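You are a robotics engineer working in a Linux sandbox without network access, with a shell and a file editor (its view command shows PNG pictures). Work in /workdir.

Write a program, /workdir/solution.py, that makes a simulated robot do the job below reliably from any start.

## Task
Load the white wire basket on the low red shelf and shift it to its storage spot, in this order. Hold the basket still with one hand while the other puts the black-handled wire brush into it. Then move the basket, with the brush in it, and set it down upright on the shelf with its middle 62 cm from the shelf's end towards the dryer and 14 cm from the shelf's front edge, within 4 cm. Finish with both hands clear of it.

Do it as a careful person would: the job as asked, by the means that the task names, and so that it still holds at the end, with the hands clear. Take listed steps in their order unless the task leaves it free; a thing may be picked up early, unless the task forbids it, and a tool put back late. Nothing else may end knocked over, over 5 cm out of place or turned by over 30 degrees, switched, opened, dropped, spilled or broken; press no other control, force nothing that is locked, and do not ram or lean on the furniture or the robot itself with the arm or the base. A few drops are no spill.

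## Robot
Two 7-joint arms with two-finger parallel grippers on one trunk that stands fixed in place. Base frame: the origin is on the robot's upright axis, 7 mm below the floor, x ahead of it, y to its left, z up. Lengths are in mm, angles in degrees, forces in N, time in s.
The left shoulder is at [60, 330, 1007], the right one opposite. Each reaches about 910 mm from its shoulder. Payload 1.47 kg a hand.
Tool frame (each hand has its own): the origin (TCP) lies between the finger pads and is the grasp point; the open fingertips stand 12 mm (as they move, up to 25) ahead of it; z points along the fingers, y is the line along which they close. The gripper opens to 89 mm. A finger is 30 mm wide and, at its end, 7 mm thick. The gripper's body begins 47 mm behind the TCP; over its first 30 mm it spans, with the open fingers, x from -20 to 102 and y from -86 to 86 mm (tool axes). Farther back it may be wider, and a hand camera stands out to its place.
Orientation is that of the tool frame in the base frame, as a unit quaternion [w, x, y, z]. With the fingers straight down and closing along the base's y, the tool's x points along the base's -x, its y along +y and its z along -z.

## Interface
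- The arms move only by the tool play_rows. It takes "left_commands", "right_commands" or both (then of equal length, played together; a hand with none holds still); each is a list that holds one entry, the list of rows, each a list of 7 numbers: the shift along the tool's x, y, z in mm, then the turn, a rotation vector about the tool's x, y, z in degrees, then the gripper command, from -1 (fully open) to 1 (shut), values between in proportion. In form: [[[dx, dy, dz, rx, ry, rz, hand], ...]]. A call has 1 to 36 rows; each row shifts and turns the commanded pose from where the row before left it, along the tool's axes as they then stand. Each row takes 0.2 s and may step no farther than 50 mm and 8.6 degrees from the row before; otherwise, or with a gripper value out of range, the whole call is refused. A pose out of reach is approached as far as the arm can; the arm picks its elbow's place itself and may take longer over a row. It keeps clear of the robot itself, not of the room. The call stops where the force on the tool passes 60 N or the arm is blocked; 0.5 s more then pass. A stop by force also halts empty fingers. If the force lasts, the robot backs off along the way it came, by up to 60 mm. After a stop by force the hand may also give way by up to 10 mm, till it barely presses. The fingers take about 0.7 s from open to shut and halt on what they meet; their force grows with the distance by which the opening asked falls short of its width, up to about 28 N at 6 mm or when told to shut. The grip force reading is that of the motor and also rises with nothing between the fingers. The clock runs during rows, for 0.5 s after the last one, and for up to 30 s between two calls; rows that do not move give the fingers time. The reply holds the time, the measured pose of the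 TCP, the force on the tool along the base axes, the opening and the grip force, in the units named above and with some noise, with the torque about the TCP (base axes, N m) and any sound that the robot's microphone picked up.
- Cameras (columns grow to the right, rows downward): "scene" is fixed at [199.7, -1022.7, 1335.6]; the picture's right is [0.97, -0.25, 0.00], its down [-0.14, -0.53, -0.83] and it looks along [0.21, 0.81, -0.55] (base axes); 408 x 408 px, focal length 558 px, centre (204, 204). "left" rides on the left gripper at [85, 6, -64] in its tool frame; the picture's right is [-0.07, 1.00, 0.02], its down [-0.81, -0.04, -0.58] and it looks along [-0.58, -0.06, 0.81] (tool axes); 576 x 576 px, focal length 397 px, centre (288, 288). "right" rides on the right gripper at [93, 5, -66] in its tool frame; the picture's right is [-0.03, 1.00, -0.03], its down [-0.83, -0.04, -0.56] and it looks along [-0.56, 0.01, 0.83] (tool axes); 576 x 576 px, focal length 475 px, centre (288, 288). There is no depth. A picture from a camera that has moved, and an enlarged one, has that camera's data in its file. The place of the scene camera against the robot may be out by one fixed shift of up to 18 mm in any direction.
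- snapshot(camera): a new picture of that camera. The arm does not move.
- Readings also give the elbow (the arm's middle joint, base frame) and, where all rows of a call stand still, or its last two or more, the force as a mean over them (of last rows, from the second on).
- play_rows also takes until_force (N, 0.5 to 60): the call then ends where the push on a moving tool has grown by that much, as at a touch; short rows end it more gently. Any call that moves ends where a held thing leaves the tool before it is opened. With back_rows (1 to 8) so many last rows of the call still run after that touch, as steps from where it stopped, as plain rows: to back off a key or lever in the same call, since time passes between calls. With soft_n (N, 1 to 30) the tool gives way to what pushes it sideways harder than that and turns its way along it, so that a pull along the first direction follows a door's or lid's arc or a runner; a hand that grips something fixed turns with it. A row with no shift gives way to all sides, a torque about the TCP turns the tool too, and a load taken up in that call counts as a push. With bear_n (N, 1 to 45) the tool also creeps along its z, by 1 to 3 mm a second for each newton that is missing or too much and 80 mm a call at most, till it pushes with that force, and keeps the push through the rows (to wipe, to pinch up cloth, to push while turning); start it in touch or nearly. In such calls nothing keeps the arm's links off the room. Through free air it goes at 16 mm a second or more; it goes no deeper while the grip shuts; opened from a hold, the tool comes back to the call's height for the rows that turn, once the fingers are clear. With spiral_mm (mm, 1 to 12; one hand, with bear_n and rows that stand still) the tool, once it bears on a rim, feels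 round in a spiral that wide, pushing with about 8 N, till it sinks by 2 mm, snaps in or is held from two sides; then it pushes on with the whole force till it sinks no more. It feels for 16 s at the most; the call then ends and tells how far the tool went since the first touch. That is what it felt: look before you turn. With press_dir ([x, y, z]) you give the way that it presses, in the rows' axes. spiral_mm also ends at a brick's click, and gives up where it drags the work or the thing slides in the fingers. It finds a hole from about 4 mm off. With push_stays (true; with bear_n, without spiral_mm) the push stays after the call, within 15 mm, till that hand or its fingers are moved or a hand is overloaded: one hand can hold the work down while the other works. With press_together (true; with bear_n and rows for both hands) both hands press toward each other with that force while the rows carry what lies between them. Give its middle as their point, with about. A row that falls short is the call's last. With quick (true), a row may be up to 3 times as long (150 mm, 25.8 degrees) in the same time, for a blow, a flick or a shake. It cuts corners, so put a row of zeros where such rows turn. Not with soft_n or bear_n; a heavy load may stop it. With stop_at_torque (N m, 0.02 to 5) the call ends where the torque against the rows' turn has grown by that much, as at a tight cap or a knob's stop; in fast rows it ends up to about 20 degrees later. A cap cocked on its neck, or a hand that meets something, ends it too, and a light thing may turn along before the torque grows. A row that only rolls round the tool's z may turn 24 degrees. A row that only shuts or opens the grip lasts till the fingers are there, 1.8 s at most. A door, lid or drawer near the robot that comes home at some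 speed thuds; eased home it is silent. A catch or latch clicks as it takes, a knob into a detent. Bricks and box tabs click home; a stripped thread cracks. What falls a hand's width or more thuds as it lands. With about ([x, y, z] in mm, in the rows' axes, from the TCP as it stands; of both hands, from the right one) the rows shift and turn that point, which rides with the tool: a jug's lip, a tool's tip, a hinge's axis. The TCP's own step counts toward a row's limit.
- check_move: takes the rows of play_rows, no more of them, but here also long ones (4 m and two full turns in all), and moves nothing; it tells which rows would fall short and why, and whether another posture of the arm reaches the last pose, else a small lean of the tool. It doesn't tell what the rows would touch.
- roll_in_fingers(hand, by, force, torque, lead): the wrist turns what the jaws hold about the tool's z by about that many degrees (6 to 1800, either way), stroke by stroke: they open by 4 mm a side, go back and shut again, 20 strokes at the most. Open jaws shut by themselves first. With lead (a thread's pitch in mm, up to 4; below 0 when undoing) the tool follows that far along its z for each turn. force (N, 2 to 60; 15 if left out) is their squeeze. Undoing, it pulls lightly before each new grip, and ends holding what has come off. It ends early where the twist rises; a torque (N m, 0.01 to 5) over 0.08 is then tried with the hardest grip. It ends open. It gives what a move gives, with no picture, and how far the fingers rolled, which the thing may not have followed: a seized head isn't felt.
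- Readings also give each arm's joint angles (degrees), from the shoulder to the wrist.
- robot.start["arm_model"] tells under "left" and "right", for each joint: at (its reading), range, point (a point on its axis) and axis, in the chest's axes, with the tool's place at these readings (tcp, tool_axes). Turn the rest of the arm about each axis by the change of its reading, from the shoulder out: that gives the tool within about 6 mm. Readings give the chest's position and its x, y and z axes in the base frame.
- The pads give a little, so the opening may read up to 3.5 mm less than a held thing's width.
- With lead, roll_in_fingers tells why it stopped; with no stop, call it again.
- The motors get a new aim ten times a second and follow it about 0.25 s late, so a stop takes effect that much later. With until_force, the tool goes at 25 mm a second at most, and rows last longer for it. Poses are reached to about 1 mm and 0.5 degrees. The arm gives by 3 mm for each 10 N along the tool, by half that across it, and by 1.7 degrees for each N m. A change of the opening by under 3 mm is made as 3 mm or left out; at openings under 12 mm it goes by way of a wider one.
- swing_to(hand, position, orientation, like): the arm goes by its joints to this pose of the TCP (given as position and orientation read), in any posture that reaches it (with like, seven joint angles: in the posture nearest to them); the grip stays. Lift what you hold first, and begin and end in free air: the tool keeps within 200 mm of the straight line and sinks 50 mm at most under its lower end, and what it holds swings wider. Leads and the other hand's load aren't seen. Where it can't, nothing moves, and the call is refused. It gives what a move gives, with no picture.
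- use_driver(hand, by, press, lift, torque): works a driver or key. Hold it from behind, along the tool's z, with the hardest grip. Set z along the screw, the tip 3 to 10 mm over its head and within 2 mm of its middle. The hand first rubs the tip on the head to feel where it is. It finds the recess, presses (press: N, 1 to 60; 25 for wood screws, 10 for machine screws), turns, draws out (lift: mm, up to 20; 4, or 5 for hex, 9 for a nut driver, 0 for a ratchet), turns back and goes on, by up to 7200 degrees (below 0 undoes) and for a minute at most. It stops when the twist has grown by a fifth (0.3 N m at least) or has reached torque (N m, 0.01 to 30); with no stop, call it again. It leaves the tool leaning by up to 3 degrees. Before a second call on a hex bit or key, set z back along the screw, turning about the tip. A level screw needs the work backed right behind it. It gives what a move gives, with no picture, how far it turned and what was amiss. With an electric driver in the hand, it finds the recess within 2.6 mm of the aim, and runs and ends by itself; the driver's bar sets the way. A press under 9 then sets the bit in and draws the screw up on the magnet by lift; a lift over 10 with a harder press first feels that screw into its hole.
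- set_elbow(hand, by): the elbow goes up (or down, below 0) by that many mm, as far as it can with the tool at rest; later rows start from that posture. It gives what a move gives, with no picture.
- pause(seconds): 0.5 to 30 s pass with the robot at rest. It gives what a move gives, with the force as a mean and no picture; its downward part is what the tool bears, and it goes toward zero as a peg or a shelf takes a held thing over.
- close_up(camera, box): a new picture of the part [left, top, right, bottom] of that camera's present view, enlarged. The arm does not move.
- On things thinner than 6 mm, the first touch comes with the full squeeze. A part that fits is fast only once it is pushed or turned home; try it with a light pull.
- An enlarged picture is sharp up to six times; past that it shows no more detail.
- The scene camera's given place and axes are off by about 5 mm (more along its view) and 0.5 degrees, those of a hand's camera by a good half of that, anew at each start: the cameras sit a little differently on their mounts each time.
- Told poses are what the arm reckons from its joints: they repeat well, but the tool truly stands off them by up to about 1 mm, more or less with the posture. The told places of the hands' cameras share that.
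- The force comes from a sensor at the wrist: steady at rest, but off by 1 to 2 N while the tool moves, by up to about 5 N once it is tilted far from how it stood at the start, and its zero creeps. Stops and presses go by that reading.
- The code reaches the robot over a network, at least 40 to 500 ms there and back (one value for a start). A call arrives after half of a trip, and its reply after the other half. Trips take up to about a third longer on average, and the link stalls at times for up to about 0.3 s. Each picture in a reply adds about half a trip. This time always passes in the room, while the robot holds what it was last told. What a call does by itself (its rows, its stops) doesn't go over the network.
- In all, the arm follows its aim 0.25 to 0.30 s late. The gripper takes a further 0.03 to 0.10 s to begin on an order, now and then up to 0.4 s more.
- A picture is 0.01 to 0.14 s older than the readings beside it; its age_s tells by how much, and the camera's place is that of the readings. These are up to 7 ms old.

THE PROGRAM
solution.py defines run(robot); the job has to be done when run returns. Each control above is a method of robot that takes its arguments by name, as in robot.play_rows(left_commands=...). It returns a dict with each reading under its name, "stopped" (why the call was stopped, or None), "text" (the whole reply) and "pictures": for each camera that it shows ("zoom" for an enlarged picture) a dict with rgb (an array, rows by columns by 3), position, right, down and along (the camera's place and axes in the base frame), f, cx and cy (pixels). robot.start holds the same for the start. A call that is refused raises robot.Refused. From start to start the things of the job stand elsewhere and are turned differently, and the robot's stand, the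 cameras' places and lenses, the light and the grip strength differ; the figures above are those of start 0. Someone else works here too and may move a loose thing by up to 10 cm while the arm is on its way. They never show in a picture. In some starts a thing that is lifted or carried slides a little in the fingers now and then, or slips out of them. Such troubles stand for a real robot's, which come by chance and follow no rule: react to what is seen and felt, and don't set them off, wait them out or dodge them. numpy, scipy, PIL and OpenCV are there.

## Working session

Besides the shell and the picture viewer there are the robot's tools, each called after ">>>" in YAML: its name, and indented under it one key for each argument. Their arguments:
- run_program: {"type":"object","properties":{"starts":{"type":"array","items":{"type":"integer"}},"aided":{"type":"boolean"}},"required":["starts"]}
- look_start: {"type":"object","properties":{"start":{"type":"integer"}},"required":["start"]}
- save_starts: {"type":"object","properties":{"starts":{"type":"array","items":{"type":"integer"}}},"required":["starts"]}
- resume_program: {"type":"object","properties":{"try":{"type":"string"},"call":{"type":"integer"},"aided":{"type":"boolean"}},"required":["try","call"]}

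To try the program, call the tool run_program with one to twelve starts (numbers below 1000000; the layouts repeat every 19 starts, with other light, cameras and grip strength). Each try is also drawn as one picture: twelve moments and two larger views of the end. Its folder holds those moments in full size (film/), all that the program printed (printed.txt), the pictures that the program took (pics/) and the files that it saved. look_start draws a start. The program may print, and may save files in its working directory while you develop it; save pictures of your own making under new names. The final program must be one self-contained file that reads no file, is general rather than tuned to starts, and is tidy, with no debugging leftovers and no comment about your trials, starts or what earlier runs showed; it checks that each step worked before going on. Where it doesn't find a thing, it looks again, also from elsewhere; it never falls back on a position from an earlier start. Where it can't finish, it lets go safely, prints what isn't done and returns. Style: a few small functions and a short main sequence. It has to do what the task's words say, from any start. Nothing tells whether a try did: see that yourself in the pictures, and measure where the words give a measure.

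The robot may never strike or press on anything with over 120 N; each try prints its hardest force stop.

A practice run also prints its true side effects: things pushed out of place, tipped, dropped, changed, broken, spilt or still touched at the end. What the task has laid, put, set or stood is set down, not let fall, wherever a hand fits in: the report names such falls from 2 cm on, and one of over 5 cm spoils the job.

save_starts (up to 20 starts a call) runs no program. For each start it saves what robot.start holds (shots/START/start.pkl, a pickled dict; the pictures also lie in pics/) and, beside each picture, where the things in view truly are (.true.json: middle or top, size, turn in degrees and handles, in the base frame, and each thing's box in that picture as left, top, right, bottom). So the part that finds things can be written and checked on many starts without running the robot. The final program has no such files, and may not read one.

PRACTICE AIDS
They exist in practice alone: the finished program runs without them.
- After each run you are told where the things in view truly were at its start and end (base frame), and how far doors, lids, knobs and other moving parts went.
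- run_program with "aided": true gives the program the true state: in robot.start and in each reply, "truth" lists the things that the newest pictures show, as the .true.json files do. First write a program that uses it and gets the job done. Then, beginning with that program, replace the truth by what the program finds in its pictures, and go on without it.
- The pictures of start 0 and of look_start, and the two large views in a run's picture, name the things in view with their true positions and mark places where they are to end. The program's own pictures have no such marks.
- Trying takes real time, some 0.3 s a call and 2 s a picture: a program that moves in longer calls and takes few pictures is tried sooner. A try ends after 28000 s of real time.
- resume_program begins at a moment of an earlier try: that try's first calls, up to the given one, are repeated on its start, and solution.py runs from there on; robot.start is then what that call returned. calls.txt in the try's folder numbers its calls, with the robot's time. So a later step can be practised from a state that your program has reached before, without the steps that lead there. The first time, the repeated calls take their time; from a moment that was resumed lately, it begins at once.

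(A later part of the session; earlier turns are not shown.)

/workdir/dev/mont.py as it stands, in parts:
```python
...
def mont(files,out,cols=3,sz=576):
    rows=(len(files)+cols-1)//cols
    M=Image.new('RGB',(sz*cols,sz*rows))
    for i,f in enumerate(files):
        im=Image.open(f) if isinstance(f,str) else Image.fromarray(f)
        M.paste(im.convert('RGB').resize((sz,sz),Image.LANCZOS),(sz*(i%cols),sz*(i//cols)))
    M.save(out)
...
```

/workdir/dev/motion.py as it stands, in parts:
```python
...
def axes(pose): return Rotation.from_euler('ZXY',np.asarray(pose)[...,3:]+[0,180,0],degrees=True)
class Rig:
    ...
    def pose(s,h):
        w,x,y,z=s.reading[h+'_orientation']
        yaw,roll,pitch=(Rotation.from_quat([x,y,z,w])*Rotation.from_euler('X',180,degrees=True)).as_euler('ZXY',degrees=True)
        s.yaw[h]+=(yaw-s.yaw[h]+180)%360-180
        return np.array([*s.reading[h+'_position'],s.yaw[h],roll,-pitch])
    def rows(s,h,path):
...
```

```bash
cd /workdir && for s in 8 7 14; do cat runs/*_start$s/log.txt; echo; echo; done
```

```text
l [430 220 960   0   0  25] err [-0.6  0.1 -0.5 -0.  -0.1 -0. ] q [-21 -41  41 155  31  37  -3] None 5.8
r [ 430 -220  960    0    0   25] err [-0.3 -0.6  0.2 -0.1 -0.1  0.2] q [-23 -42  43 155  33  37  -5] None 5.8
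l [462 315 956   3   0  28] err [-0.2 -0.   0.9  0.   0.3 -0.1] q [-26 -34  32 156  28  28 -14] None 8.2
r [483 -84 956   3   0  28] err [ 0.1  0.7 -0.3  0.1  0.2 -0.3] q [-40 -29  72 138  27  30  12] None 8.2
l [470 155 956   3   0  28] err [ 0.4  0.2  0.3  0.2 -0.1  0. ] q [-31 -33  58 146  27  30  11] None 10.6
r [ 492 -264  956    3    0   28] err [-0.6 -0.  -0.8  0.4 -0.1  0.1] q [-30 -27  41 150  32  26 -17] None 10.6
l [466 532 704  -2   0  30] err [ 0.5  0.  -0.2  0.1 -0.2  0.1] q [   3   30  -29  136  116   27 -132] None 16.3
r [519 -74 825   8   0  20] err [-0.1  1.2  0.5 -0.2  0.   0.1] q [-97 -23 130 131  26  17   7] None 16.3
r [ 486 -144  896    3    0   28] err [ 0.3 -1.   0.   0.   0.2  0.1] q [-40 -18  69 149  16  13  14] None 18.4
r [453 161 704  -2   0  30] err [-0.   0.4  0.  -0.1 -0.2 -0.2] q [-83 -62 136 101  26  20  53] None 21.3

l [430 220 960   0   0  25] err [ 0.3 -0.1  0.1  0.1 -0.1 -0. ] q [-22 -41  42 154  33  37  -5] None 5.9
r [ 430 -220  960    0    0   25] err [ 0.   0.8 -0.4 -0.  -0.2 -0. ] q [ 10 -32  10 156  -5  32  23] None 5.9
l [480 205 940  -6   0  28] err [-0.2 -0.7 -0.1 -0.   0.1  0. ] q [-27 -26  48 151  31  23  -9] None 8.3
r [ 438 -193  940   -6    0   28] err [ 0.1 -0.2  0.4 -0.2  0.3 -0.2] q [  4 -27  21 156 -10  26  38] None 8.3
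l [463  46 940  -6   0  28] err [-0.1  1.1 -0.6  0.2  0.3  0.1] q [-39 -29  78 138  26  27  16] None 11.1
r [ 419 -372  940   -6    0   28] err [-0.4 -0.4  1.   0.2  0.   0.2] q [  0 -39  -9 166 -10  25   6] None 11.1
l [504 309 688  -6   0  30] err [-0.2 -0.9 -0.7  0.  -0.2 -0.4] q [-151  -43  146  147  -33  -41   35] None 16.2
r [ 437 -346  809  -75    0   20] err [ 1.1 -0.4 -0.3 -0.1  0.1  0.1] q [-42  -1  46 149 -37  33 111] None 16.2
r [ 432 -252  880   -6    0   28] err [-0.9  0.5  0.6  0.2  0.1  0. ] q [ -2 -23  15 166 -17  11  36] None 19.7
r [465 -61 688  -6   0  30] err [-0.4 -0.8 -1.9  0.  -0.2 -0.2] q [-97 -46 135 137 -27 -11  86] None 22.3

l [430 220 960   0   0  25] err [ 0.3  0.6 -0.3 -0.1  0.1 -0. ] q [ -2 -34  22 156   8  32  14] None 6.0
r [ 430 -220  960    0    0   25] err [-0.5  0.7  0.5  0.1 -0.1  0.2] q [ -2 -34  22 156   8  32  14] None 6.0
l [ 575 -142  949  -41    0   28] err [ 0.8 -0.2  0.9 -0.2 -0.2 -0.1] q [ 13  33  37  92 -33  36  21] None 10.8
r [ 313 -444  949  -41    0   28] err [-0.7 -0.  -0.6 -0.1  0.1 -0.4] q [-27 -68  11 175   1  46  21] None 10.8
l [ 470 -263  949  -41    0   28] err [ 0.7  0.4 -1.   0.4  0.3  0. ] q [ 33  37  32  83 -40  42  39] None 14.8
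r [ 195 -580  949  -41    0   28] err [ 2.   0.6  0.9  0.  -0.2  0.2] q [-49 -67 -23 174 -15  45 -15] None 14.8
l [696 -36 696 -37   0  30] err [ 0.4 -2.4 -0.7 -0.2 -0.4  0.2] q [ 10  66  23  79 -47  12  22] None 22.3
r [ 263 -515  818  -74    0   20] err [-0.5 -0.7 -0.3 -0.1  0.1 -0.2] q [-39 -32  -4 179 -38  20  66] None 22.3
r [ 274 -489  889  -41    0   28] err [0.  0.3 0.1 0.2 0.  0. ] q [  1 -89 -52 181 -72  68  47] None 26.2
r [ 472 -333  696  -37    0   30] err [ 0.1  0.4  0.6 -0.5 -0.2 -0.1] q [ 109  -62 -112  146 -122   68  122] None 29.9
```

```bash
cd /workdir && python3 - <<'E'
import pickle,sys; sys.path.insert(0,'dev'); from mont import mont
P=pickle.load(open('runs/007_start8/pics.pkl','rb')); seen={}
for p in P:
    for t in p['truth']: seen[t['name']]=t
for k in('pine board','walnut batten'): print(seen.get(k))
print(list(seen))
mont([p['rgb'] for p in P if p['tag'] in('end','above')],'dev/m.png',3,500)
E
sed -i "s/S(a,80,480),yaw,0,28/S(a,130,480),yaw,0,25/; s/S(b,80,480),yaw,0,28/S(b,130,480),yaw,0,25/; s/S(700,80,420),yaw,0,28/S(700,130,420),yaw,0,25/; s/,by,0,30\]/,by,0,25]/; s/430,220,960,0,0,25/450,220,960,0,0,22/; s/430,-220,960,0,0,25/450,-220,960,0,0,22/" solution.py
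```

```text
{'name': 'pine board', 'centre': [510.0, 596.0, 422.0], 'size': [60.0, 35.0, 860.0], 'yaw': -87.0, 'tilt': 17, 'foot_top_z': [6.0, 838.0]}
{'name': 'walnut batten', 'centre': [556.0, 651.0, 442.0], 'size': [35.0, 35.0, 880.0], 'yaw': -87.0, 'tilt': 10, 'foot_top_z': [6.0, 878.0]}
['wire brush', 'freezer basket', 'low red shelf', 'wood filler tube', 'stir stick', 'painters caulk tube', 'pine board', 'walnut batten', 'bed rail', 'shelf rail']
```

View /workdir/dev/m.png

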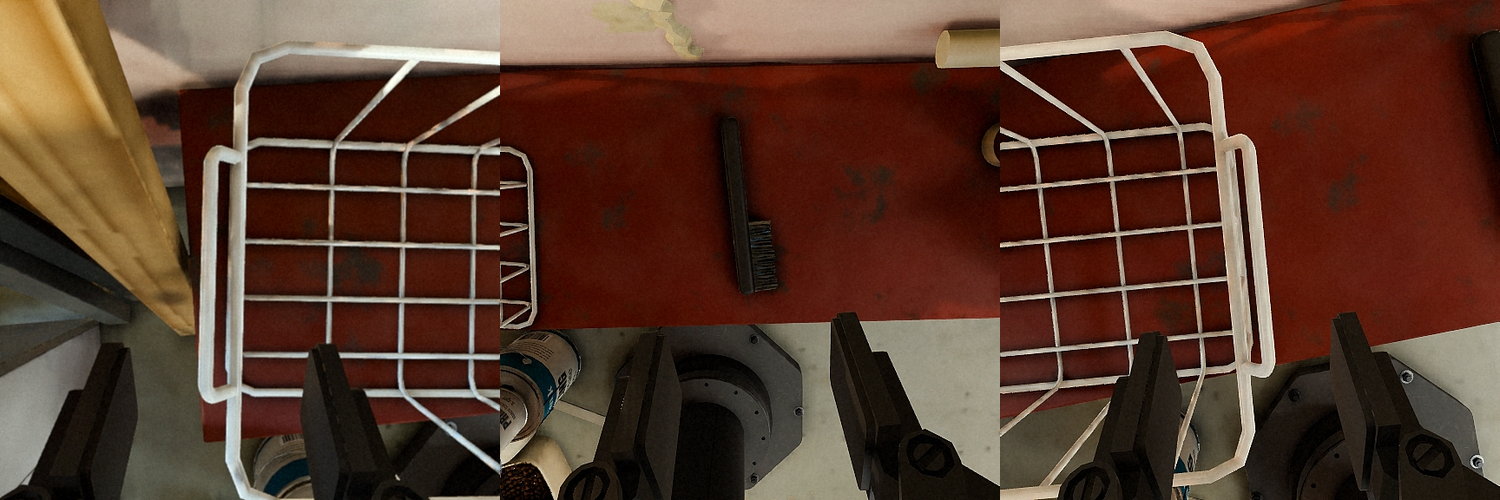

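>>> run_program:
  starts: [0,1,3,4,5,6,9,12,13,15,16,17]
  aided: true

```text
start 0: the program ran to its end; ended at 26 s after 17 calls; force stops 0; side effects: none; picture: runs/008_start0/film.png
truly, at the start (base frame, mm): wire brush middle [474.0, -263.0, 486.0], turned 79.0 degrees; freezer basket middle [483.0, 119.0, 562.0], turned -170.0 degrees; low red shelf top [500.0, -369.0, 477.0], turned -3.0 degrees; wood filler tube middle [547.0, -462.0, 621.0], turned -49.0 degrees; stir stick middle [417.0, -558.0, 614.0], turned 2.0 degrees; stir stick middle [410.0, -550.0, 598.0], turned -6.0 degrees; painters caulk tube middle [555.0, -590.0, 621.0], turned -106.0 degrees
truly, at the end (base frame, mm): wire brush middle [474.0, -263.0, 486.0], turned 79.0 degrees; freezer basket middle [483.0, 119.0, 562.0], turned -170.0 degrees; low red shelf top [500.0, -369.0, 477.0], turned -3.0 degrees; pine board middle [547.0, 508.0, 423.0], turned -93.0 degrees; walnut batten middle [598.0, 558.0, 443.0], turned -93.0 degrees; wood filler tube middle [547.0, -462.0, 621.0], turned -49.0 degrees; bed rail middle [586.0, 601.0, 427.0], turned -93.0 degrees

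start 1: the program ran to its end; ended at 23 s after 17 calls; force stops 0; side effects: none; picture: runs/008_start1/film.png
truly, at the start (base frame, mm): wire brush middle [477.0, -400.0, 475.0], turned -21.0 degrees; freezer basket middle [532.0, 64.0, 550.0], turned -28.0 degrees; low red shelf top [506.0, -419.0, 466.0], turned -5.0 degrees; stir stick middle [415.0, -604.0, 604.0], turned 0.0 degrees; stir stick middle [411.0, -600.0, 595.0], turned -4.0 degrees; stir stick middle [408.0, -595.0, 588.0], turned -8.0 degrees; fire stop tube middle [505.0, -686.0, 620.0], turned -78.0 degrees; enamel paint can middle [413.0, -576.0, 526.0], turned -85.0 degrees; caulking gun trigger middle [345.0, -712.0, 495.0], turned to -0.0 degrees (shut 0.0, open 20.0); wood filler tube middle [532.0, -506.0, 620.0], turned -119.0 degrees; painters caulk tube middle [572.0, -615.0, 620.0], turned -61.0 degrees; caulking gun middle [357.0, -761.0, 495.0], turned -19.0 degrees; interior paint can middle [438.0, -1010.0, 754.0], turned -103.0 degrees; used caulk cartridge middle [381.0, -828.0, 491.0], turned -19.0 degrees
truly, at the end (base frame, mm): wire brush middle [477.0, -400.0, 475.0], turned -21.0 degrees; freezer basket middle [532.0, 64.0, 550.0], turned -28.0 degrees; pine board middle [591.0, 455.0, 412.0], turned -95.0 degrees; walnut batten middle [644.0, 502.0, 432.0], turned -95.0 degrees; bed rail middle [637.0, 546.0, 401.0], turned -95.0 degrees
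truly, parts that move: caulking gun trigger turns from 0 (shut) to 20 (open) degrees: -0 at the start, -0 to -0 on the way, -0 at the end

start 3: the program ran to its end; ended at 25 s after 17 calls; force stops 0; side effects: none; picture: runs/008_start3/film.png
truly, at the start (base frame, mm): wire brush middle [530.0, -63.0, 480.0], turned -1.0 degrees; freezer basket middle [523.0, 271.0, 556.0], turned 180.0 degrees; low red shelf top [611.0, -270.0, 471.0], turned 4.0 degrees; wood filler tube middle [706.0, -358.0, 625.0], turned -121.0 degrees; painters caulk tube middle [678.0, -451.0, 625.0], turned -49.0 degrees
truly, at the end (base frame, mm): wire brush middle [530.0, -63.0, 480.0], turned -1.0 degrees; freezer basket middle [523.0, 271.0, 556.0], turned 180.0 degrees; pine board middle [564.0, 607.0, 418.0], turned -86.0 degrees; bed rail middle [593.0, 704.0, 427.0], turned -86.0 degrees; shelf rail middle [568.0, 749.0, 402.0], turned -86.0 degrees

start 4: the program ran to its end; ended at 22 s after 17 calls; force stops 0; side effects: none; picture: runs/008_start4/film.png
truly, at the start (base frame, mm): wire brush middle [561.0, -256.0, 480.0], turned -10.0 degrees; freezer basket middle [477.0, 178.0, 556.0], turned 1.0 degrees; low red shelf top [563.0, -337.0, 471.0], turned 5.0 degrees; wood filler tube middle [599.0, -422.0, 607.0], turned -108.0 degrees
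truly, at the end (base frame, mm): wire brush middle [561.0, -256.0, 480.0], turned -10.0 degrees; freezer basket middle [477.0, 178.0, 556.0], turned 1.0 degrees; low red shelf top [563.0, -337.0, 471.0], turned 5.0 degrees; pine board middle [499.0, 539.0, 418.0], turned -85.0 degrees; walnut batten middle [543.0, 595.0, 438.0], turned -85.0 degrees; bed rail middle [527.0, 637.0, 410.0], turned -85.0 degrees; shelf rail middle [502.0, 682.0, 410.0], turned -85.0 degrees

start 5: the program ran to its end; ended at 25 s after 17 calls; force stops 0; side effects: none; picture: runs/008_start5/film.png
truly, at the start (base frame, mm): wire brush middle [532.0, -225.0, 474.0], turned -132.0 degrees; freezer basket middle [525.0, 148.0, 550.0], turned -169.0 degrees; low red shelf top [482.0, -425.0, 465.0], turned -7.0 degrees; wood filler tube middle [530.0, -511.0, 610.0], turned -89.0 degrees
truly, at the end (base frame, mm): wire brush middle [532.0, -225.0, 474.0], turned -132.0 degrees; freezer basket middle [525.0, 148.0, 550.0], turned -169.0 degrees; low red shelf top [482.0, -425.0, 465.0], turned -7.0 degrees; pine board middle [593.0, 446.0, 411.0], turned -97.0 degrees; walnut batten middle [647.0, 492.0, 431.0], turned -97.0 degrees; bed rail middle [640.0, 536.0, 422.0], turned -97.0 degrees; shelf rail middle [623.0, 586.0, 424.0], turned -97.0 degrees

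start 6: the program ran to its end; ended at 25 s after 17 calls; force stops 0; side effects: none; picture: runs/008_start6/film.png
truly, at the start (base frame, mm): wire brush middle [655.0, -206.0, 480.0], turned 52.0 degrees; freezer basket middle [612.0, 215.0, 555.0], turned 175.0 degrees; low red shelf top [595.0, -305.0, 471.0], turned 0.0 degrees; wood filler tube middle [652.0, -398.0, 614.0], turned -105.0 degrees
truly, at the end (base frame, mm): wire brush middle [655.0, -206.0, 480.0], turned 52.0 degrees; freezer basket middle [612.0, 215.0, 555.0], turned 175.0 degrees; low red shelf top [595.0, -305.0, 471.0], turned 0.0 degrees; pine board middle [595.0, 573.0, 417.0], turned -90.0 degrees; walnut batten middle [644.0, 626.0, 437.0], turned -90.0 degrees; bed rail middle [631.0, 669.0, 427.0], turned -90.0 degrees; shelf rail middle [610.0, 716.0, 398.0], turned -90.0 degrees

start 9: the program ran to its end; ended at 22 s after 17 calls; force stops 0; side effects: none; picture: runs/008_start9/film.png
truly, at the start (base frame, mm): wire brush middle [432.0, -273.0, 470.0], turned -175.0 degrees; freezer basket middle [487.0, 226.0, 546.0], turned -164.0 degrees; low red shelf top [491.0, -349.0, 461.0], turned -2.0 degrees; wood filler tube middle [511.0, -452.0, 600.0], turned -62.0 degrees
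truly, at the end (base frame, mm): wire brush middle [432.0, -273.0, 470.0], turned -175.0 degrees; freezer basket middle [487.0, 226.0, 546.0], turned -164.0 degrees; low red shelf top [491.0, -349.0, 461.0], turned -2.0 degrees; pine board middle [530.0, 529.0, 407.0], turned -92.0 degrees; walnut batten middle [581.0, 579.0, 427.0], turned -92.0 degrees; bed rail middle [570.0, 622.0, 386.0], turned -92.0 degrees; shelf rail middle [552.0, 670.0, 393.0], turned -92.0 degrees

start 12: the program ran to its end; ended at 18 s after 17 calls; force stops 0; side effects: none; picture: runs/008_start12/film.png
truly, at the start (base frame, mm): wire brush middle [445.0, -179.0, 489.0], turned -167.0 degrees; freezer basket middle [498.0, 103.0, 564.0], turned 170.0 degrees; low red shelf top [496.0, -415.0, 480.0], turned -4.0 degrees; wood filler tube middle [564.0, -534.0, 614.0], turned -60.0 degrees; painters caulk tube middle [549.0, -614.0, 614.0], turned -83.0 degrees
truly, at the end (base frame, mm): wire brush middle [445.0, -179.0, 489.0], turned -167.0 degrees; freezer basket middle [498.0, 103.0, 564.0], turned 170.0 degrees; low red shelf top [496.0, -415.0, 480.0], turned -4.0 degrees; pine board middle [562.0, 460.0, 426.0], turned -94.0 degrees; walnut batten middle [614.0, 509.0, 446.0], turned -94.0 degrees; bed rail middle [604.0, 553.0, 431.0], turned -94.0 degrees; shelf rail middle [588.0, 601.0, 411.0], turned -94.0 degrees

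start 13: the program ran to its end; ended at 22 s after 17 calls; force stops 0; side effects: none; picture: runs/008_start13/film.png
truly, at the start (base frame, mm): wire brush middle [468.0, -227.0, 475.0], turned 3.0 degrees; freezer basket middle [514.0, 153.0, 551.0], turned -4.0 degrees; low red shelf top [522.0, -418.0, 466.0], turned -5.0 degrees
truly, at the end (base frame, mm): wire brush middle [468.0, -227.0, 475.0], turned 3.0 degrees; freezer basket middle [514.0, 153.0, 551.0], turned -4.0 degrees; low red shelf top [522.0, -418.0, 466.0], turned -5.0 degrees; pine board middle [602.0, 456.0, 412.0], turned -95.0 degrees; walnut batten middle [654.0, 504.0, 433.0], turned -95.0 degrees; bed rail middle [646.0, 548.0, 415.0], turned -95.0 degrees; shelf rail middle [629.0, 596.0, 402.0], turned -95.0 degrees

start 15: the program ran to its end; ended at 21 s after 17 calls; force stops 0; side effects: none; picture: runs/008_start15/film.png
truly, at the start (base frame, mm): wire brush middle [523.0, -204.0, 489.0], turned 180.0 degrees; freezer basket middle [548.0, 187.0, 565.0], turned 171.0 degrees; low red shelf top [510.0, -340.0, 480.0], turned -2.0 degrees
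truly, at the end (base frame, mm): wire brush middle [523.0, -204.0, 489.0], turned 180.0 degrees; freezer basket middle [548.0, 187.0, 565.0], turned 171.0 degrees; low red shelf top [510.0, -340.0, 480.0], turned -2.0 degrees; pine board middle [547.0, 537.0, 426.0], turned -92.0 degrees; walnut batten middle [597.0, 587.0, 446.0], turned -92.0 degrees; shelf rail middle [566.0, 679.0, 429.0], turned -92.0 degrees

start 16: the program ran to its end; ended at 26 s after 17 calls; force stops 0; side effects: none; picture: runs/008_start16/film.png
truly, at the start (base frame, mm): wire brush middle [586.0, -80.0, 489.0], turned -94.0 degrees; freezer basket middle [520.0, 275.0, 564.0], turned 27.0 degrees; low red shelf top [592.0, -258.0, 480.0], turned 6.0 degrees
truly, at the end (base frame, mm): wire brush middle [586.0, -80.0, 489.0], turned -94.0 degrees; freezer basket middle [520.0, 275.0, 564.0], turned 27.0 degrees; pine board middle [502.0, 616.0, 426.0], turned -84.0 degrees; bed rail middle [527.0, 714.0, 421.0], turned -84.0 degrees

start 17: the program ran to its end; ended at 25 s after 17 calls; force stops 0; side effects: none; picture: runs/008_start17/film.png
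truly, at the start (base frame, mm): wire brush middle [511.0, -246.0, 479.0], turned 128.0 degrees; freezer basket middle [553.0, 130.0, 555.0], turned -8.0 degrees; low red shelf top [550.0, -370.0, 470.0], turned -2.0 degrees; wood filler tube middle [546.0, -454.0, 616.0], turned -45.0 degrees; stir stick middle [471.0, -560.0, 610.0], turned 3.0 degrees; stir stick middle [466.0, -556.0, 601.0], turned -1.0 degrees; stir stick middle [462.0, -552.0, 595.0], turned -5.0 degrees
truly, at the end (base frame, mm): wire brush middle [511.0, -246.0, 479.0], turned 128.0 degrees; freezer basket middle [553.0, 130.0, 555.0], turned -8.0 degrees; low red shelf top [550.0, -370.0, 470.0], turned -2.0 degrees; pine board middle [585.0, 508.0, 417.0], turned -92.0 degrees; walnut batten middle [635.0, 558.0, 437.0], turned -92.0 degrees; wood filler tube middle [546.0, -454.0, 616.0], turned -45.0 degrees; shelf rail middle [604.0, 649.0, 423.0], turned -92.0 degrees
```

```bash
cd /workdir; python3 - <<'E'
import pickle,sys,glob; sys.path.insert(0,'dev'); from mont import mont
F=sorted(glob.glob('runs/00[78]_start*/pics.pkl')); print([f.split('/')[1][9:] for f in F])
mont([[p for p in pickle.load(open(f,'rb')) if p['tag']=='survey'][1]['rgb'] for f in F],'dev/m.png',5,360)
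E
```

```text
['14', '7', '8', '0', '1', '12', '13', '15', '16', '17', '3', '4', '5', '6', '9']
```

View /workdir/dev/m.png

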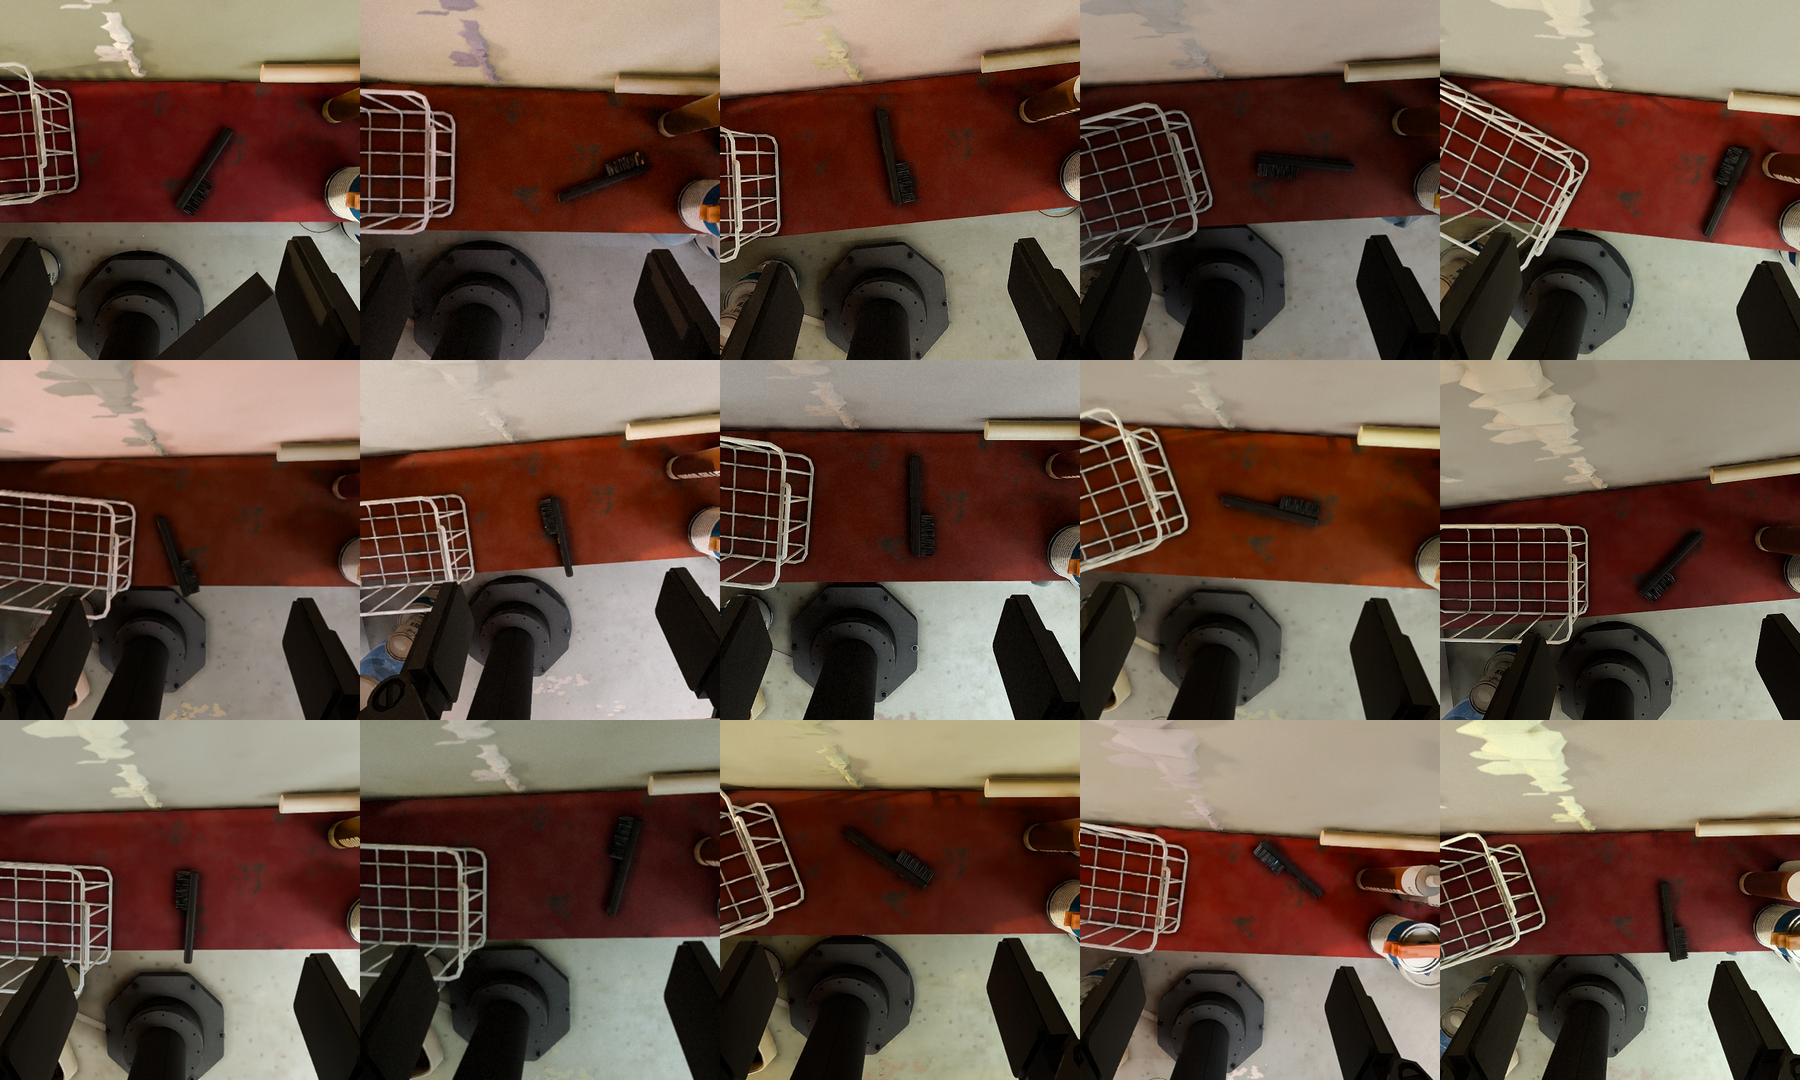

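```bash
cd /workdir && cat > dev/p0_head.py <<'E'
"""Put the wire brush into the wire basket, then carry the basket to its storage spot.

Lengths are in mm, angles in degrees. A hand's pose is [x, y, z, yaw, roll, pitch]: with all
angles zero the fingers point down and the camera is on the far side; pitch swings the fingers
towards the camera's side, roll swings them along the line on which they close.
"""
from dataclasses import dataclass, replace
from itertools import product

import cv2
import numpy as np
from scipy import ndimage, optimize
from scipy.spatial import cKDTree
from scipy.spatial.transform import Rotation

SPOT_FROM_END, SPOT_FROM_FRONT = 620.0, 140.0
SIDE = {"left": 1, "right": -1}
FULL_GAP, READY_GAP, RELEASE_GAP = 89.0, 50.0, 38.0
TRIES = 5

# Rough shapes, from which the fits to the pictures begin.
BASKET_SIZE = (200.0, 360.0, 150.0)
WIRE_RADIUS, CORNER_RADIUS, HANDLE_HALF, HANDLE_OUT = 3.5, 20.0, 50.0, 12.0
BRUSH_LENGTH, BRUSH_THICK, BRISTLE_SHARE, BRISTLE_HEIGHT = 190.0, 19.0, 0.4, 24.0


class Trouble(Exception):
    """A step of the job can't be done."""


def wrap(angle, period=360.0):
    return (angle + period / 2) % period - period / 2


def grid(*ranges):
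    return np.stack(np.meshgrid(*ranges, indexing="ij"), axis=-1).astype(float)


@dataclass
class Frame:
    """A level frame: an origin, and a turn about the upright."""
    origin: np.ndarray
    yaw: float

    def matrix(self):
        c, s = np.cos(np.radians(self.yaw)), np.sin(np.radians(self.yaw))
        return np.array([[c, -s, 0], [s, c, 0], [0, 0, 1]])

    def to_base(self, points):
        return np.asarray(points) @ self.matrix().T + self.origin

    def to_local(self, points):
        return (np.asarray(points) - self.origin) @ self.matrix()

    def pose(self, local):
        local = np.asarray(local, float)
        return np.concatenate([self.to_base(local[..., :3]), local[..., 3:] + [self.yaw, 0, 0]], -1)

    def matches(self, other, shift, turn):
        return (np.linalg.norm((self.origin - other.origin)[:2]) < shift
                and abs(wrap(self.yaw - other.yaw)) < turn)


@dataclass
class Shelf(Frame):
    """From the top's front corner at the dryer's end; x to the wall, y to the dryer."""
    depth: float


@dataclass
class Basket(Frame):
    """From the middle of the foot ring; x across, y along."""
    size: np.ndarray


@dataclass
class Brush(Frame):
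    """From the middle of the stock; x to the head. The bristles stand to side -1, 0 (up) or 1."""
    length: float
    side: int


E
cat > dev/p1_see.py <<'E'
# ---------------------------------------------------------------- seeing

class View:
    """A picture with its camera, as maps of lightness and of the shelf's red."""

    def __init__(self, picture, fingers=()):
        self.position = np.array(picture["position"], float)
        self.axes = np.array([picture["right"], picture["down"], picture["along"]], float)
        self.focal, self.centre = picture["f"], np.array([picture["cx"], picture["cy"]]) - 0.5
        logs = np.log(cv2.GaussianBlur(np.float32(picture["rgb"]), (0, 0), 1.0) + 6)
        redness = logs[..., 0] - logs[..., 1]
        typical = np.median(redness[redness >= min(0.6 * np.percentile(redness, 97), redness.max())])
        self.red = np.clip((redness / max(typical, 0.7) - 0.3) / 0.4, 0, 1)
        self.light = logs[..., 1]
        self.clear = np.ones(redness.shape, np.float32)
        for corners in fingers:
            cv2.fillConvexPoly(self.clear, cv2.convexHull(np.int32(self.project(corners)[0])), 0)

    def project(self, points):
        local = (points - self.position) @ self.axes.T
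        depth = np.maximum(local[..., 2], 1.0)
        return self.centre + self.focal * local[..., :2] / depth[..., None], depth

    def sample(self, image, points):
        return pixel_values(image, self.project(points)[0])

    def sees(self, points):
        return pixel_values(self.clear, self.project(points)[0], "constant") > 0.99


def pixel_values(image, pixels, mode="nearest"):
    return ndimage.map_coordinates(image, [pixels[..., 1], pixels[..., 0]], order=1, mode=mode)


def shows_red(views, points):
    return np.array([view.sees(points) & (view.sample(view.red, points) > 0.6) for view in views])


def rough_shelf_height(views):
    """The height at which the views agree best on what is red."""
    def agreement(z):
        points = grid(np.arange(-100, 1000, 10), np.arange(-900, 900, 10), [z])
        red, seen = shows_red(views, points).sum(0), sum(view.sees(points) for view in views)
        return (red * (red - 1)).sum() / ((red * (seen - 1)).sum() + 500)
    return max(np.arange(300.0, 700.0, 8), key=agreement)


def find_shelf(views, z):
    """The largest red patch at that height, squared up by its front edge."""
    points = grid(np.arange(-100, 1000, 3), np.arange(-900, 900, 3), [z])[:, :, 0]
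    red = ndimage.binary_closing(shows_red(views, points).any(0), iterations=4)
    labels, count = ndimage.label(ndimage.binary_opening(red, iterations=5))
    if count == 0:
        return None
    top = points[labels == 1 + np.argmax(np.bincount(labels.ravel())[1:])]

    def crispness(yaw):
        counts = np.histogram(Frame(np.zeros(3), yaw).to_local(top)[:, 0], 3000, (-1500, 1500))[0]
        return ndimage.gaussian_filter1d(counts.astype(float), 3, order=1).max()

    frame = Frame(np.zeros(3), max(np.arange(-65, 65, 0.25), key=crispness))
    across, along, _ = frame.to_local(top).T
    (front, back), (begin, end) = extent(across), extent(along)
    if not 180 < back - front < 420 or end - begin < 400:
        return None
    return Shelf(frame.to_base([front, end, z]), frame.yaw, back - front)


def extent(values):
    """Where the values begin and end, strays left out."""
    counts, edges = np.histogram(values, 3000, (-1500, 1500))
    counts = ndimage.gaussian_filter1d(counts.astype(float), 3)
    full = np.flatnonzero(counts > 0.45 * np.percentile(counts[counts > 1], 75))
    return edges[full[0]], edges[full[-1] + 1]


def basket_wires(size):
    """The basket's rim, foot ring and handles as pairs of end points."""
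    x, y, z = size[0] / 2, size[1] / 2, size[2]
    a, b = x - CORNER_RADIUS, y - CORNER_RADIUS
    wires = []
    for s in (1, -1):
        for level in (0, z):
            wires += [[(s * x, -b, level), (s * x, 0, level)], [(s * x, 0, level), (s * x, b, level)],
                      [(-a, s * y, level), (a, s * y, level)]]
        wires.append([(t * HANDLE_HALF, s * (y + HANDLE_OUT), z + HANDLE_OUT) for t in (1, -1)])
    return np.array(wires)


def wire_points(size, count=16):
    """Points on the basket's wires, and the wires' directions there."""
    wires = basket_wires(size)
    span = wires[:, 1] - wires[:, 0]
    points = wires[:, :1] + span[:, None] * ((np.arange(count) + 0.5) / count)[:, None]
    return points.reshape(-1, 3), np.repeat(span / np.linalg.norm(span, axis=1)[:, None], count, 0)


def top_grid(shelf, z, cell):
    """Points at a height z over the part of the shelf that the hands can reach."""
    xs, ys = np.arange(-120, shelf.depth + 40, cell), np.arange(-1100, 120, cell)
    return shelf.to_base(grid(xs, ys, [z - shelf.origin[2]])[:, :, 0])


def match(evidence, points, weights, yaw, cell):
    """For each cell, the weighted sum of the evidence under a turned pattern of points."""
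    cells = np.round(Frame(np.zeros(3), yaw).to_base(points)[:, :2] / cell).astype(int)
    half = np.abs(cells).max(0)
    kernel = np.zeros(2 * half + 1, np.float32)
    np.add.at(kernel, tuple((cells + half).T), weights)
    return cv2.filter2D(np.float32(evidence), -1, kernel, borderType=cv2.BORDER_CONSTANT)


def wire_evidence(view, points):
    lines = np.minimum(ndimage.white_tophat(view.sample(view.light, points), 5), 0.5)
    return (cv2.GaussianBlur(lines, (0, 0), 1.3) - cv2.GaussianBlur(lines, (0, 0), 6)) * view.sees(points)


def search_basket(views, shelf, size, cell=3.0):
    """The place on the shelf where the basket's outline covers most thin light lines."""
    foot = top_grid(shelf, shelf.origin[2] + WIRE_RADIUS, cell)
    points = wire_points(size, 30)[0]
    layers = [(sum(wire_evidence(view, foot + [0, 0, z]) for view in views), points[points[:, 2] == z])
              for z in np.unique(points[:, 2])]
    yaws = np.arange(-60, 60, 1.5)
    scores = np.array([sum(match(evidence, layer, 1, yaw, cell) for evidence, layer in layers) for yaw in yaws])
    turn, row, column = np.unravel_index(scores.argmax(), scores.shape)
    return Basket(foot[row, column], shelf.yaw + yaws[turn], np.array(size))


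def trace_wires(view, basket, span):
    """For the basket's points: if in view, if a wire lies within span of them, its normal and pixel."""
    points, ways = wire_points(basket.size)
    pixels, depth = view.project(basket.to_base(points))
    tangents = view.project(basket.to_base(points + ways))[0] - pixels
    normals = tangents[:, ::-1] * [1, -1] / (np.linalg.norm(tangents, axis=1)[:, None] + 1e-9)
    scale = (view.focal / depth)[:, None]
    offsets = np.linspace(-span, span, 81) * scale

    def light(shift):
        return pixel_values(view.light, pixels[:, None] + (offsets + shift)[..., None] * normals[:, None])

    inner, outer = 0.4 * WIRE_RADIUS * scale, WIRE_RADIUS * scale + 1.5
    ridge = np.minimum(light(inner) - light(outer), light(-inner) - light(-outer))
    best = np.take_along_axis(offsets, ridge.argmax(1)[:, None], 1)
    seen = view.sees(basket.to_base(points))
    return seen, seen & (ridge.max(1) > 0.07), normals, pixels + best * normals


def fit_basket(views, guess, size_leeway):
    """Lay the wire model on the pictures. Gives the basket and the share of it that was found."""
    def basket(x):
        return Basket(guess.origin + x[:3], guess.yaw + x[3], guess.size * (1 + size_leeway * x[4:]))

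    def misfit(x):
        points = basket(x).to_base(wire_points(basket(x).size)[0])
        errors = [((view.project(points)[0] - pixels) * normals).sum(1)[found]
                  for view, (_, found, normals, pixels) in zip(views, traces)]
        return np.concatenate(errors + [x[:4] / 20, x[4:]])

    x = np.zeros(7)
    for span in (12, 9, 6, 4, 4):
        traces = [trace_wires(view, basket(x), span) for view in views]
        x = optimize.least_squares(misfit, x, loss="cauchy", f_scale=span / 4).x
    seen, found = np.sum([trace_wires(view, basket(x), 1.5)[:2] for view in views], axis=(0, 2))
    return basket(x), found / max(seen, 60)


def find_basket(views, shelf, size=None):
    """The basket, or None. With no size given that is measured too, which takes two views."""
    sizes = [size] if size is not None else [np.multiply(BASKET_SIZE, k) for k in (0.95, 1.0, 1.05)]
    fits = [fit_basket(views, search_basket(views, shelf, s), 0.04 * (size is None)) for s in sizes]
    basket, share = max(fits, key=lambda fit: fit[1])
    return basket if share > 0.55 else None


def brush_pattern(length, side):
    """Points on the brush, with weights that add up to 1, and around it, adding up to -1."""
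    points = grid(np.arange(-130, 131, 2), np.arange(-50, 51, 2), [0])[:, :, 0]
    x, y = points[..., 0] / BRUSH_LENGTH, points[..., 1]
    bristles = (x > 0.5 - BRISTLE_SHARE) & (side * y > 0) & (side * y < BRUSH_THICK / 2 + BRISTLE_HEIGHT)
    body = (np.abs(x) < 0.5) & ((np.abs(y) < BRUSH_THICK / 2) | bristles)
    distance = ndimage.distance_transform_edt(~body)
    border = (distance > 1.5) & (distance < 6.5)
    weights = body / body.sum() - border / border.sum()
    return points[body | border] * [length / BRUSH_LENGTH, 1, 1], weights[body | border]


def brush_evidence(views, shelf, points):
    """1 where the views show black on the shelf, -1 where they show red, 0 where neither."""
    total, seen = 0.0, 1e-6
    for view in views:
        red, dark = view.sample(view.red, points), np.clip(9 - 2 * view.sample(view.light, points), 0, 1)
        across = shelf.to_local(points)[..., 0]
        weight = view.sees(points) * (across > 0) * (across < shelf.depth)
        total, seen = total + weight * ((1 - red) * dark - red), seen + weight
    return total / seen, np.minimum(seen, 1)


def fit_brush(views, shelf, guess, length_leeway):
    """Lay the brush's outline on the pictures. Gives the brush and how well it fits, up to 2."""
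    points, weights = brush_pattern(guess.length, guess.side)

    def brush(x):
        return replace(guess, origin=guess.to_base([x[0], x[1], 0]), yaw=guess.yaw + x[2],
                       length=guess.length * (1 + length_leeway * np.tanh(x[3] / 10)))

    def evidence(x):
        return brush_evidence(views, shelf, brush(x).to_base(points * [brush(x).length / guess.length, 1, 1]))

    x = optimize.minimize(lambda x: 2e-5 * (x @ x) - evidence(x)[0] @ weights, np.zeros(4), method="Nelder-Mead",
                          options=dict(initial_simplex=np.r_[np.zeros((1, 4)), 3 * np.eye(4)], xatol=0.2)).x
    values, seen = evidence(x)
    parts = [np.maximum(weights, 0), np.minimum(weights, 0)]
    return brush(x), sum(values @ part / max(abs(seen @ part), 0.25) for part in parts)


def find_brush(views, shelf, cell=2.0):
    """The brush, lying on the shelf or on the basket's floor, or None."""
    plane = top_grid(shelf, shelf.origin[2] + BRUSH_THICK / 2, cell)
    evidence = brush_evidence(views, shelf, plane)[0]
    fits = []
    for side in (-1, 0, 1):
        pattern, yaws = brush_pattern(BRUSH_LENGTH, side), np.arange(-180, 180, 4.0)
        scores = np.array([match(evidence, *pattern, yaw, cell) for yaw in yaws])
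        turn, row, column = np.unravel_index(scores.argmax(), scores.shape)
        guess = Brush(plane[row, column], shelf.yaw + yaws[turn], BRUSH_LENGTH, side)
        fits.append(fit_brush(views, shelf, guess, 0.1))
    brush, quality = max(fits, key=lambda fit: fit[1] + 0.1 * abs(fit[0].side))
    return brush if quality > 1.1 else None


E
cat > dev/test_see.py <<'E'
import sys,glob,pickle,time
exec(open('dev/p0_head.py').read()+open('dev/p1_see.py').read())
np.set_printoptions(suppress=True,precision=1,linewidth=200)
def mkview(p):
    if p['cam']=='scene' or 'state' not in p: return View(p)
    st=p['state'];h=p['cam'];w,x,y,z=st[h+'_orientation'];R=Rotation.from_quat([x,y,z,w]);g=st[h+'_finger_gap']/2
    return View(p,[R.apply(grid([-19,19],[s*(g-4),s*(g+24)],[-45,28 if g<35 else 18]).reshape(-1,3))+st[h+'_position'] for s in(1,-1)])
Q=[]
_fb=fit_basket
def fit_basket(*a): r=_fb(*a); Q.append(round(float(r[1]),2)); return r
_fr=fit_brush
def fit_brush(*a): r=_fr(*a); Q.append(round(float(r[1]),2)); return r
def q(): r=list(Q); Q.clear(); return r
if __name__=='__main__':
  for f in sorted(glob.glob('runs/00[78]_start*/pics.pkl')):
    P=pickle.load(open(f,'rb')); T={}
    for p in P:
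        for t in p['truth']: T.setdefault(t['name'],t)
    sh=T['low red shelf']; TS=Frame(np.array(sh['top']),sh['yaw']); TS=Frame(TS.to_base([-140,840,0]),sh['yaw'])
    V=lambda tags,cams=('left','right','scene'):[mkview(p) for p in P if p['tag'] in tags and p['cam'] in cams]
    se=lambda s: f"{TS.to_local(s.origin).round().astype(int)} {s.yaw-TS.yaw:.1f} d{s.depth:.0f}" if s else None
    tb=T['freezer basket']; be=lambda b: f"{(b.origin-[*tb['centre'][:2],tb['foot_top_z'][0]+3.5]).round().astype(int)} {wrap(b.yaw-tb['yaw'],180):.1f} {max(q())}" if b else f'None {q()}'
    tr=T['wire brush']; re=lambda b: f"{Frame(np.array(tr['centre']),tr['yaw']).to_local(b.origin)[:2].round().astype(int)} {wrap(b.yaw-tr['yaw']):.0f} L{b.length:.0f} s{b.side} {q()}" if b else f'None {q()}'
    t0=time.time(); v=V(('start','lookout')); z=rough_shelf_height(v); s0=find_shelf(V(('lookout',),('left','right')),z)
    s1=find_shelf(V(('survey',)),z); b=find_basket(V(('survey',),('left',)),s1); s2=find_shelf(V(('survey',)),b.origin[2]-3.5)
    print(f.split('/')[1][9:],'rough',se(s0),'fine',se(s2),'B',be(b),b.size,'ends',[be(find_basket([v],s2,b.size)) for v in V(('end',))])
    print('      brush',re(find_brush(V(('survey',),('right',)),s2)),'|',re(find_brush(V(('above',)),s2)),f'{time.time()-t0:.0f}s')
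E
python3 dev/test_see.py
```

```text
14 rough [-6 -7 15] -0.2 d288 fine [7 1 2] -0.2 d281 B [1 1 2] 0.3 0.97 [199.4 359.5 148.9] ends ['[1 1 3] 0.4 0.77', 'None [0.52]']
      brush [  0 -14] -1 L185 s1 [1.36, 1.56, 1.88] | [ -1 -15] -1 L187 s1 [1.35, 1.57, 1.9] 10s
7 rough [ 7 -2  8] -0.2 d278 fine [ 8  3 -2] -0.5 d283 B [ 1  2 -2] -0.3 0.98 [199.6 358.9 148.6] ends ['[ 2 13 -2] -0.4 0.68', '[2 1 0] -0.8 0.99']
      brush [  0 -13] -0 L184 s1 [1.26, 1.49, 1.73] | [  0 -12] -0 L185 s1 [1.38, 1.57, 1.88] 10s
8 rough [ -6 -30 -16] 0.2 d294 fine [ 2  2 -2] -0.2 d286 B [ 3  3 -2] -0.4 0.96 [199.8 360.2 149.6] ends ['[ 2  3 -3] -0.4 0.83', '[ -3 -12  -2] -0.3 0.58']
      brush [  2 -11] 0 L188 s1 [1.35, 1.6, 1.88] | [  2 -11] 1 L189 s1 [1.38, 1.61, 1.9] 10s
0 rough [-2  3 -9] 0.0 d287 fine [-1 -1  2] 0.2 d282 B [ 3 -1  2] -0.7 0.97 [199.3 359.4 150. ] ends ['[2 0 2] -0.8 0.71', '[-1 -2 -4] -0.7 0.72']
      brush [ -3 -12] -0 L184 s1 [1.33, 1.54, 1.86] | [  0 -10] -0 L185 s1 [1.35, 1.57, 1.88] 10s
1 rough [3 1 2] 0.2 d283 fine [3 0 3] 0.2 d283 B [1 1 3] 0.6 0.96 [198.6 357.5 149. ] ends ['[3 0 2] 0.7 0.88', '[ 0 -4  6] 0.6 0.75']
      brush [  4 -13] -0 L185 s1 [1.39, 1.53, 1.87] | [  2 -13] -0 L185 s1 [1.41, 1.59, 1.92] 10s
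12 rough [-18  45 -92] 0.0 d330 fine [2 5 8] 0.2 d281 B [-10  28   8] 0.0 0.79 [168.8 317.3 148.3] ends ['[-10  29   7] 0.1 0.76', '[-21 -28  -1] 0.0 0.59']
      brush [ -6 -11] -0 L172 s1 [1.27, 1.44, 1.75] | [ -5 -14] 0 L172 s1 [1.28, 1.59, 1.83] 11s
13 rough [-2 -4  2] 0.8 d281 fine [ 0  0 -6] 0.5 d283 B [ 1  4 -6] -0.4 0.99 [199.8 359.  147.8] ends ['[ 1  5 -6] -0.5 0.83', '[ 6 -1  0] -0.6 0.79']
      brush [ 12 -16] -0 L172 s1 [1.34, 1.39, 1.73] | [ 13 -16] -0 L172 s1 [1.36, 1.45, 1.79] 11s
15 rough [  4 -10  28] 0.5 d268 fine [-1  6 -1] 0.2 d282 B [-1  7 -1] 0.3 0.97 [199.6 359.8 149.2] ends ['[ 0  5 -3] 0.4 0.84', 'None [0.01]']
      brush [ -2 -15] 0 L186 s1 [1.39, 1.58, 1.91] | [ -3 -15] 1 L188 s1 [1.42, 1.57, 1.92] 10s
16 rough [ -3 -28   4] 0.2 d277 fine [-3  0 -2] 0.2 d282 B [-1 -1 -2] 0.2 0.96 [199.5 359.4 148. ] ends ['[ 0  0 -3] 0.3 0.72', '[-5  2  3] 0.5 0.96']
      brush [ -4 -14] 0 L186 s1 [1.34, 1.5, 1.79] | [-3 -9] 0 L186 s1 [1.35, 1.57, 1.86] 10s
17 rough [ 0 -1 -2] 0.0 d284 fine [ 0 -1 -5] 0.0 d283 B [ 0  0 -5] 0.4 0.97 [199.8 359.6 149.4] ends ['[ 13 373 -21] 1.6 0.56', '[ 72 -10 -10] 0.1 0.72']
      brush [ -1 -12] 0 L195 s1 [1.3, 1.41, 1.75] | [ -2 -14] -0 L195 s1 [1.3, 1.49, 1.85] 10s
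3 rough [  8 -11   5] -0.2 d279 fine [10 -2  3] -0.5 d281 B [ 0 -2  3] -0.4 0.95 [200.7 359.6 147.6] ends ['None [0.4]', 'None [0.52]']
      brush [  6 -14] -0 L174 s1 [1.38, 1.35, 1.73] | [  3 -15] -0 L180 s1 [1.4, 1.37, 1.78] 10s
4 rough [14  0 13] -0.5 d274 fine [12  6  1] -0.5 d280 B [1 8 1] -0.2 0.88 [197.8 356.7 147.8] ends ['[-1 20 -1] -0.2 0.55', 'None [0.52]']
      brush [-1 -9] 0 L187 s1 [1.45, 1.54, 1.88] | [-1 -8] 0 L188 s1 [1.46, 1.56, 1.89] 10s
5 rough [ 4 -9 43] 0.2 d259 fine [-3  5  0] 0.0 d284 B [-1  5  0] 0.3 0.94 [198.9 358.6 148.3] ends ['[0 6 1] 0.3 0.8', 'None [0.41]']
      brush [  2 -18] 0 L184 s1 [1.38, 1.51, 1.81] | [  4 -14] -1 L185 s1 [1.42, 1.54, 1.87] 10s
6 rough [ -7 -16   5] 0.5 d275 fine [-6 -1  4] 0.8 d278 B [-1  1  4] -0.1 0.97 [198.9 358.5 148.4] ends ['[-1  3  3] -0.2 0.85', '[-2 -1 -4] 0.0 0.95']
      brush [  1 -10] 0 L183 s1 [1.21, 1.52, 1.67] | [ -1 -10] 0 L181 s1 [1.32, 1.52, 1.83] 10s
9 rough [ 5 -8 15] 0.0 d274 fine [10  3  1] -1.0 d281 B [0 2 1] -0.4 0.97 [199.5 359.7 148.4] ends ['[-1  1  2] -0.6 0.78', '[-2  0  1] -0.2 0.92']
      brush [ -5 -15] -0 L174 s1 [1.22, 1.51, 1.8] | [ -5 -15] 0 L174 s1 [1.22, 1.53, 1.84] 10s
```

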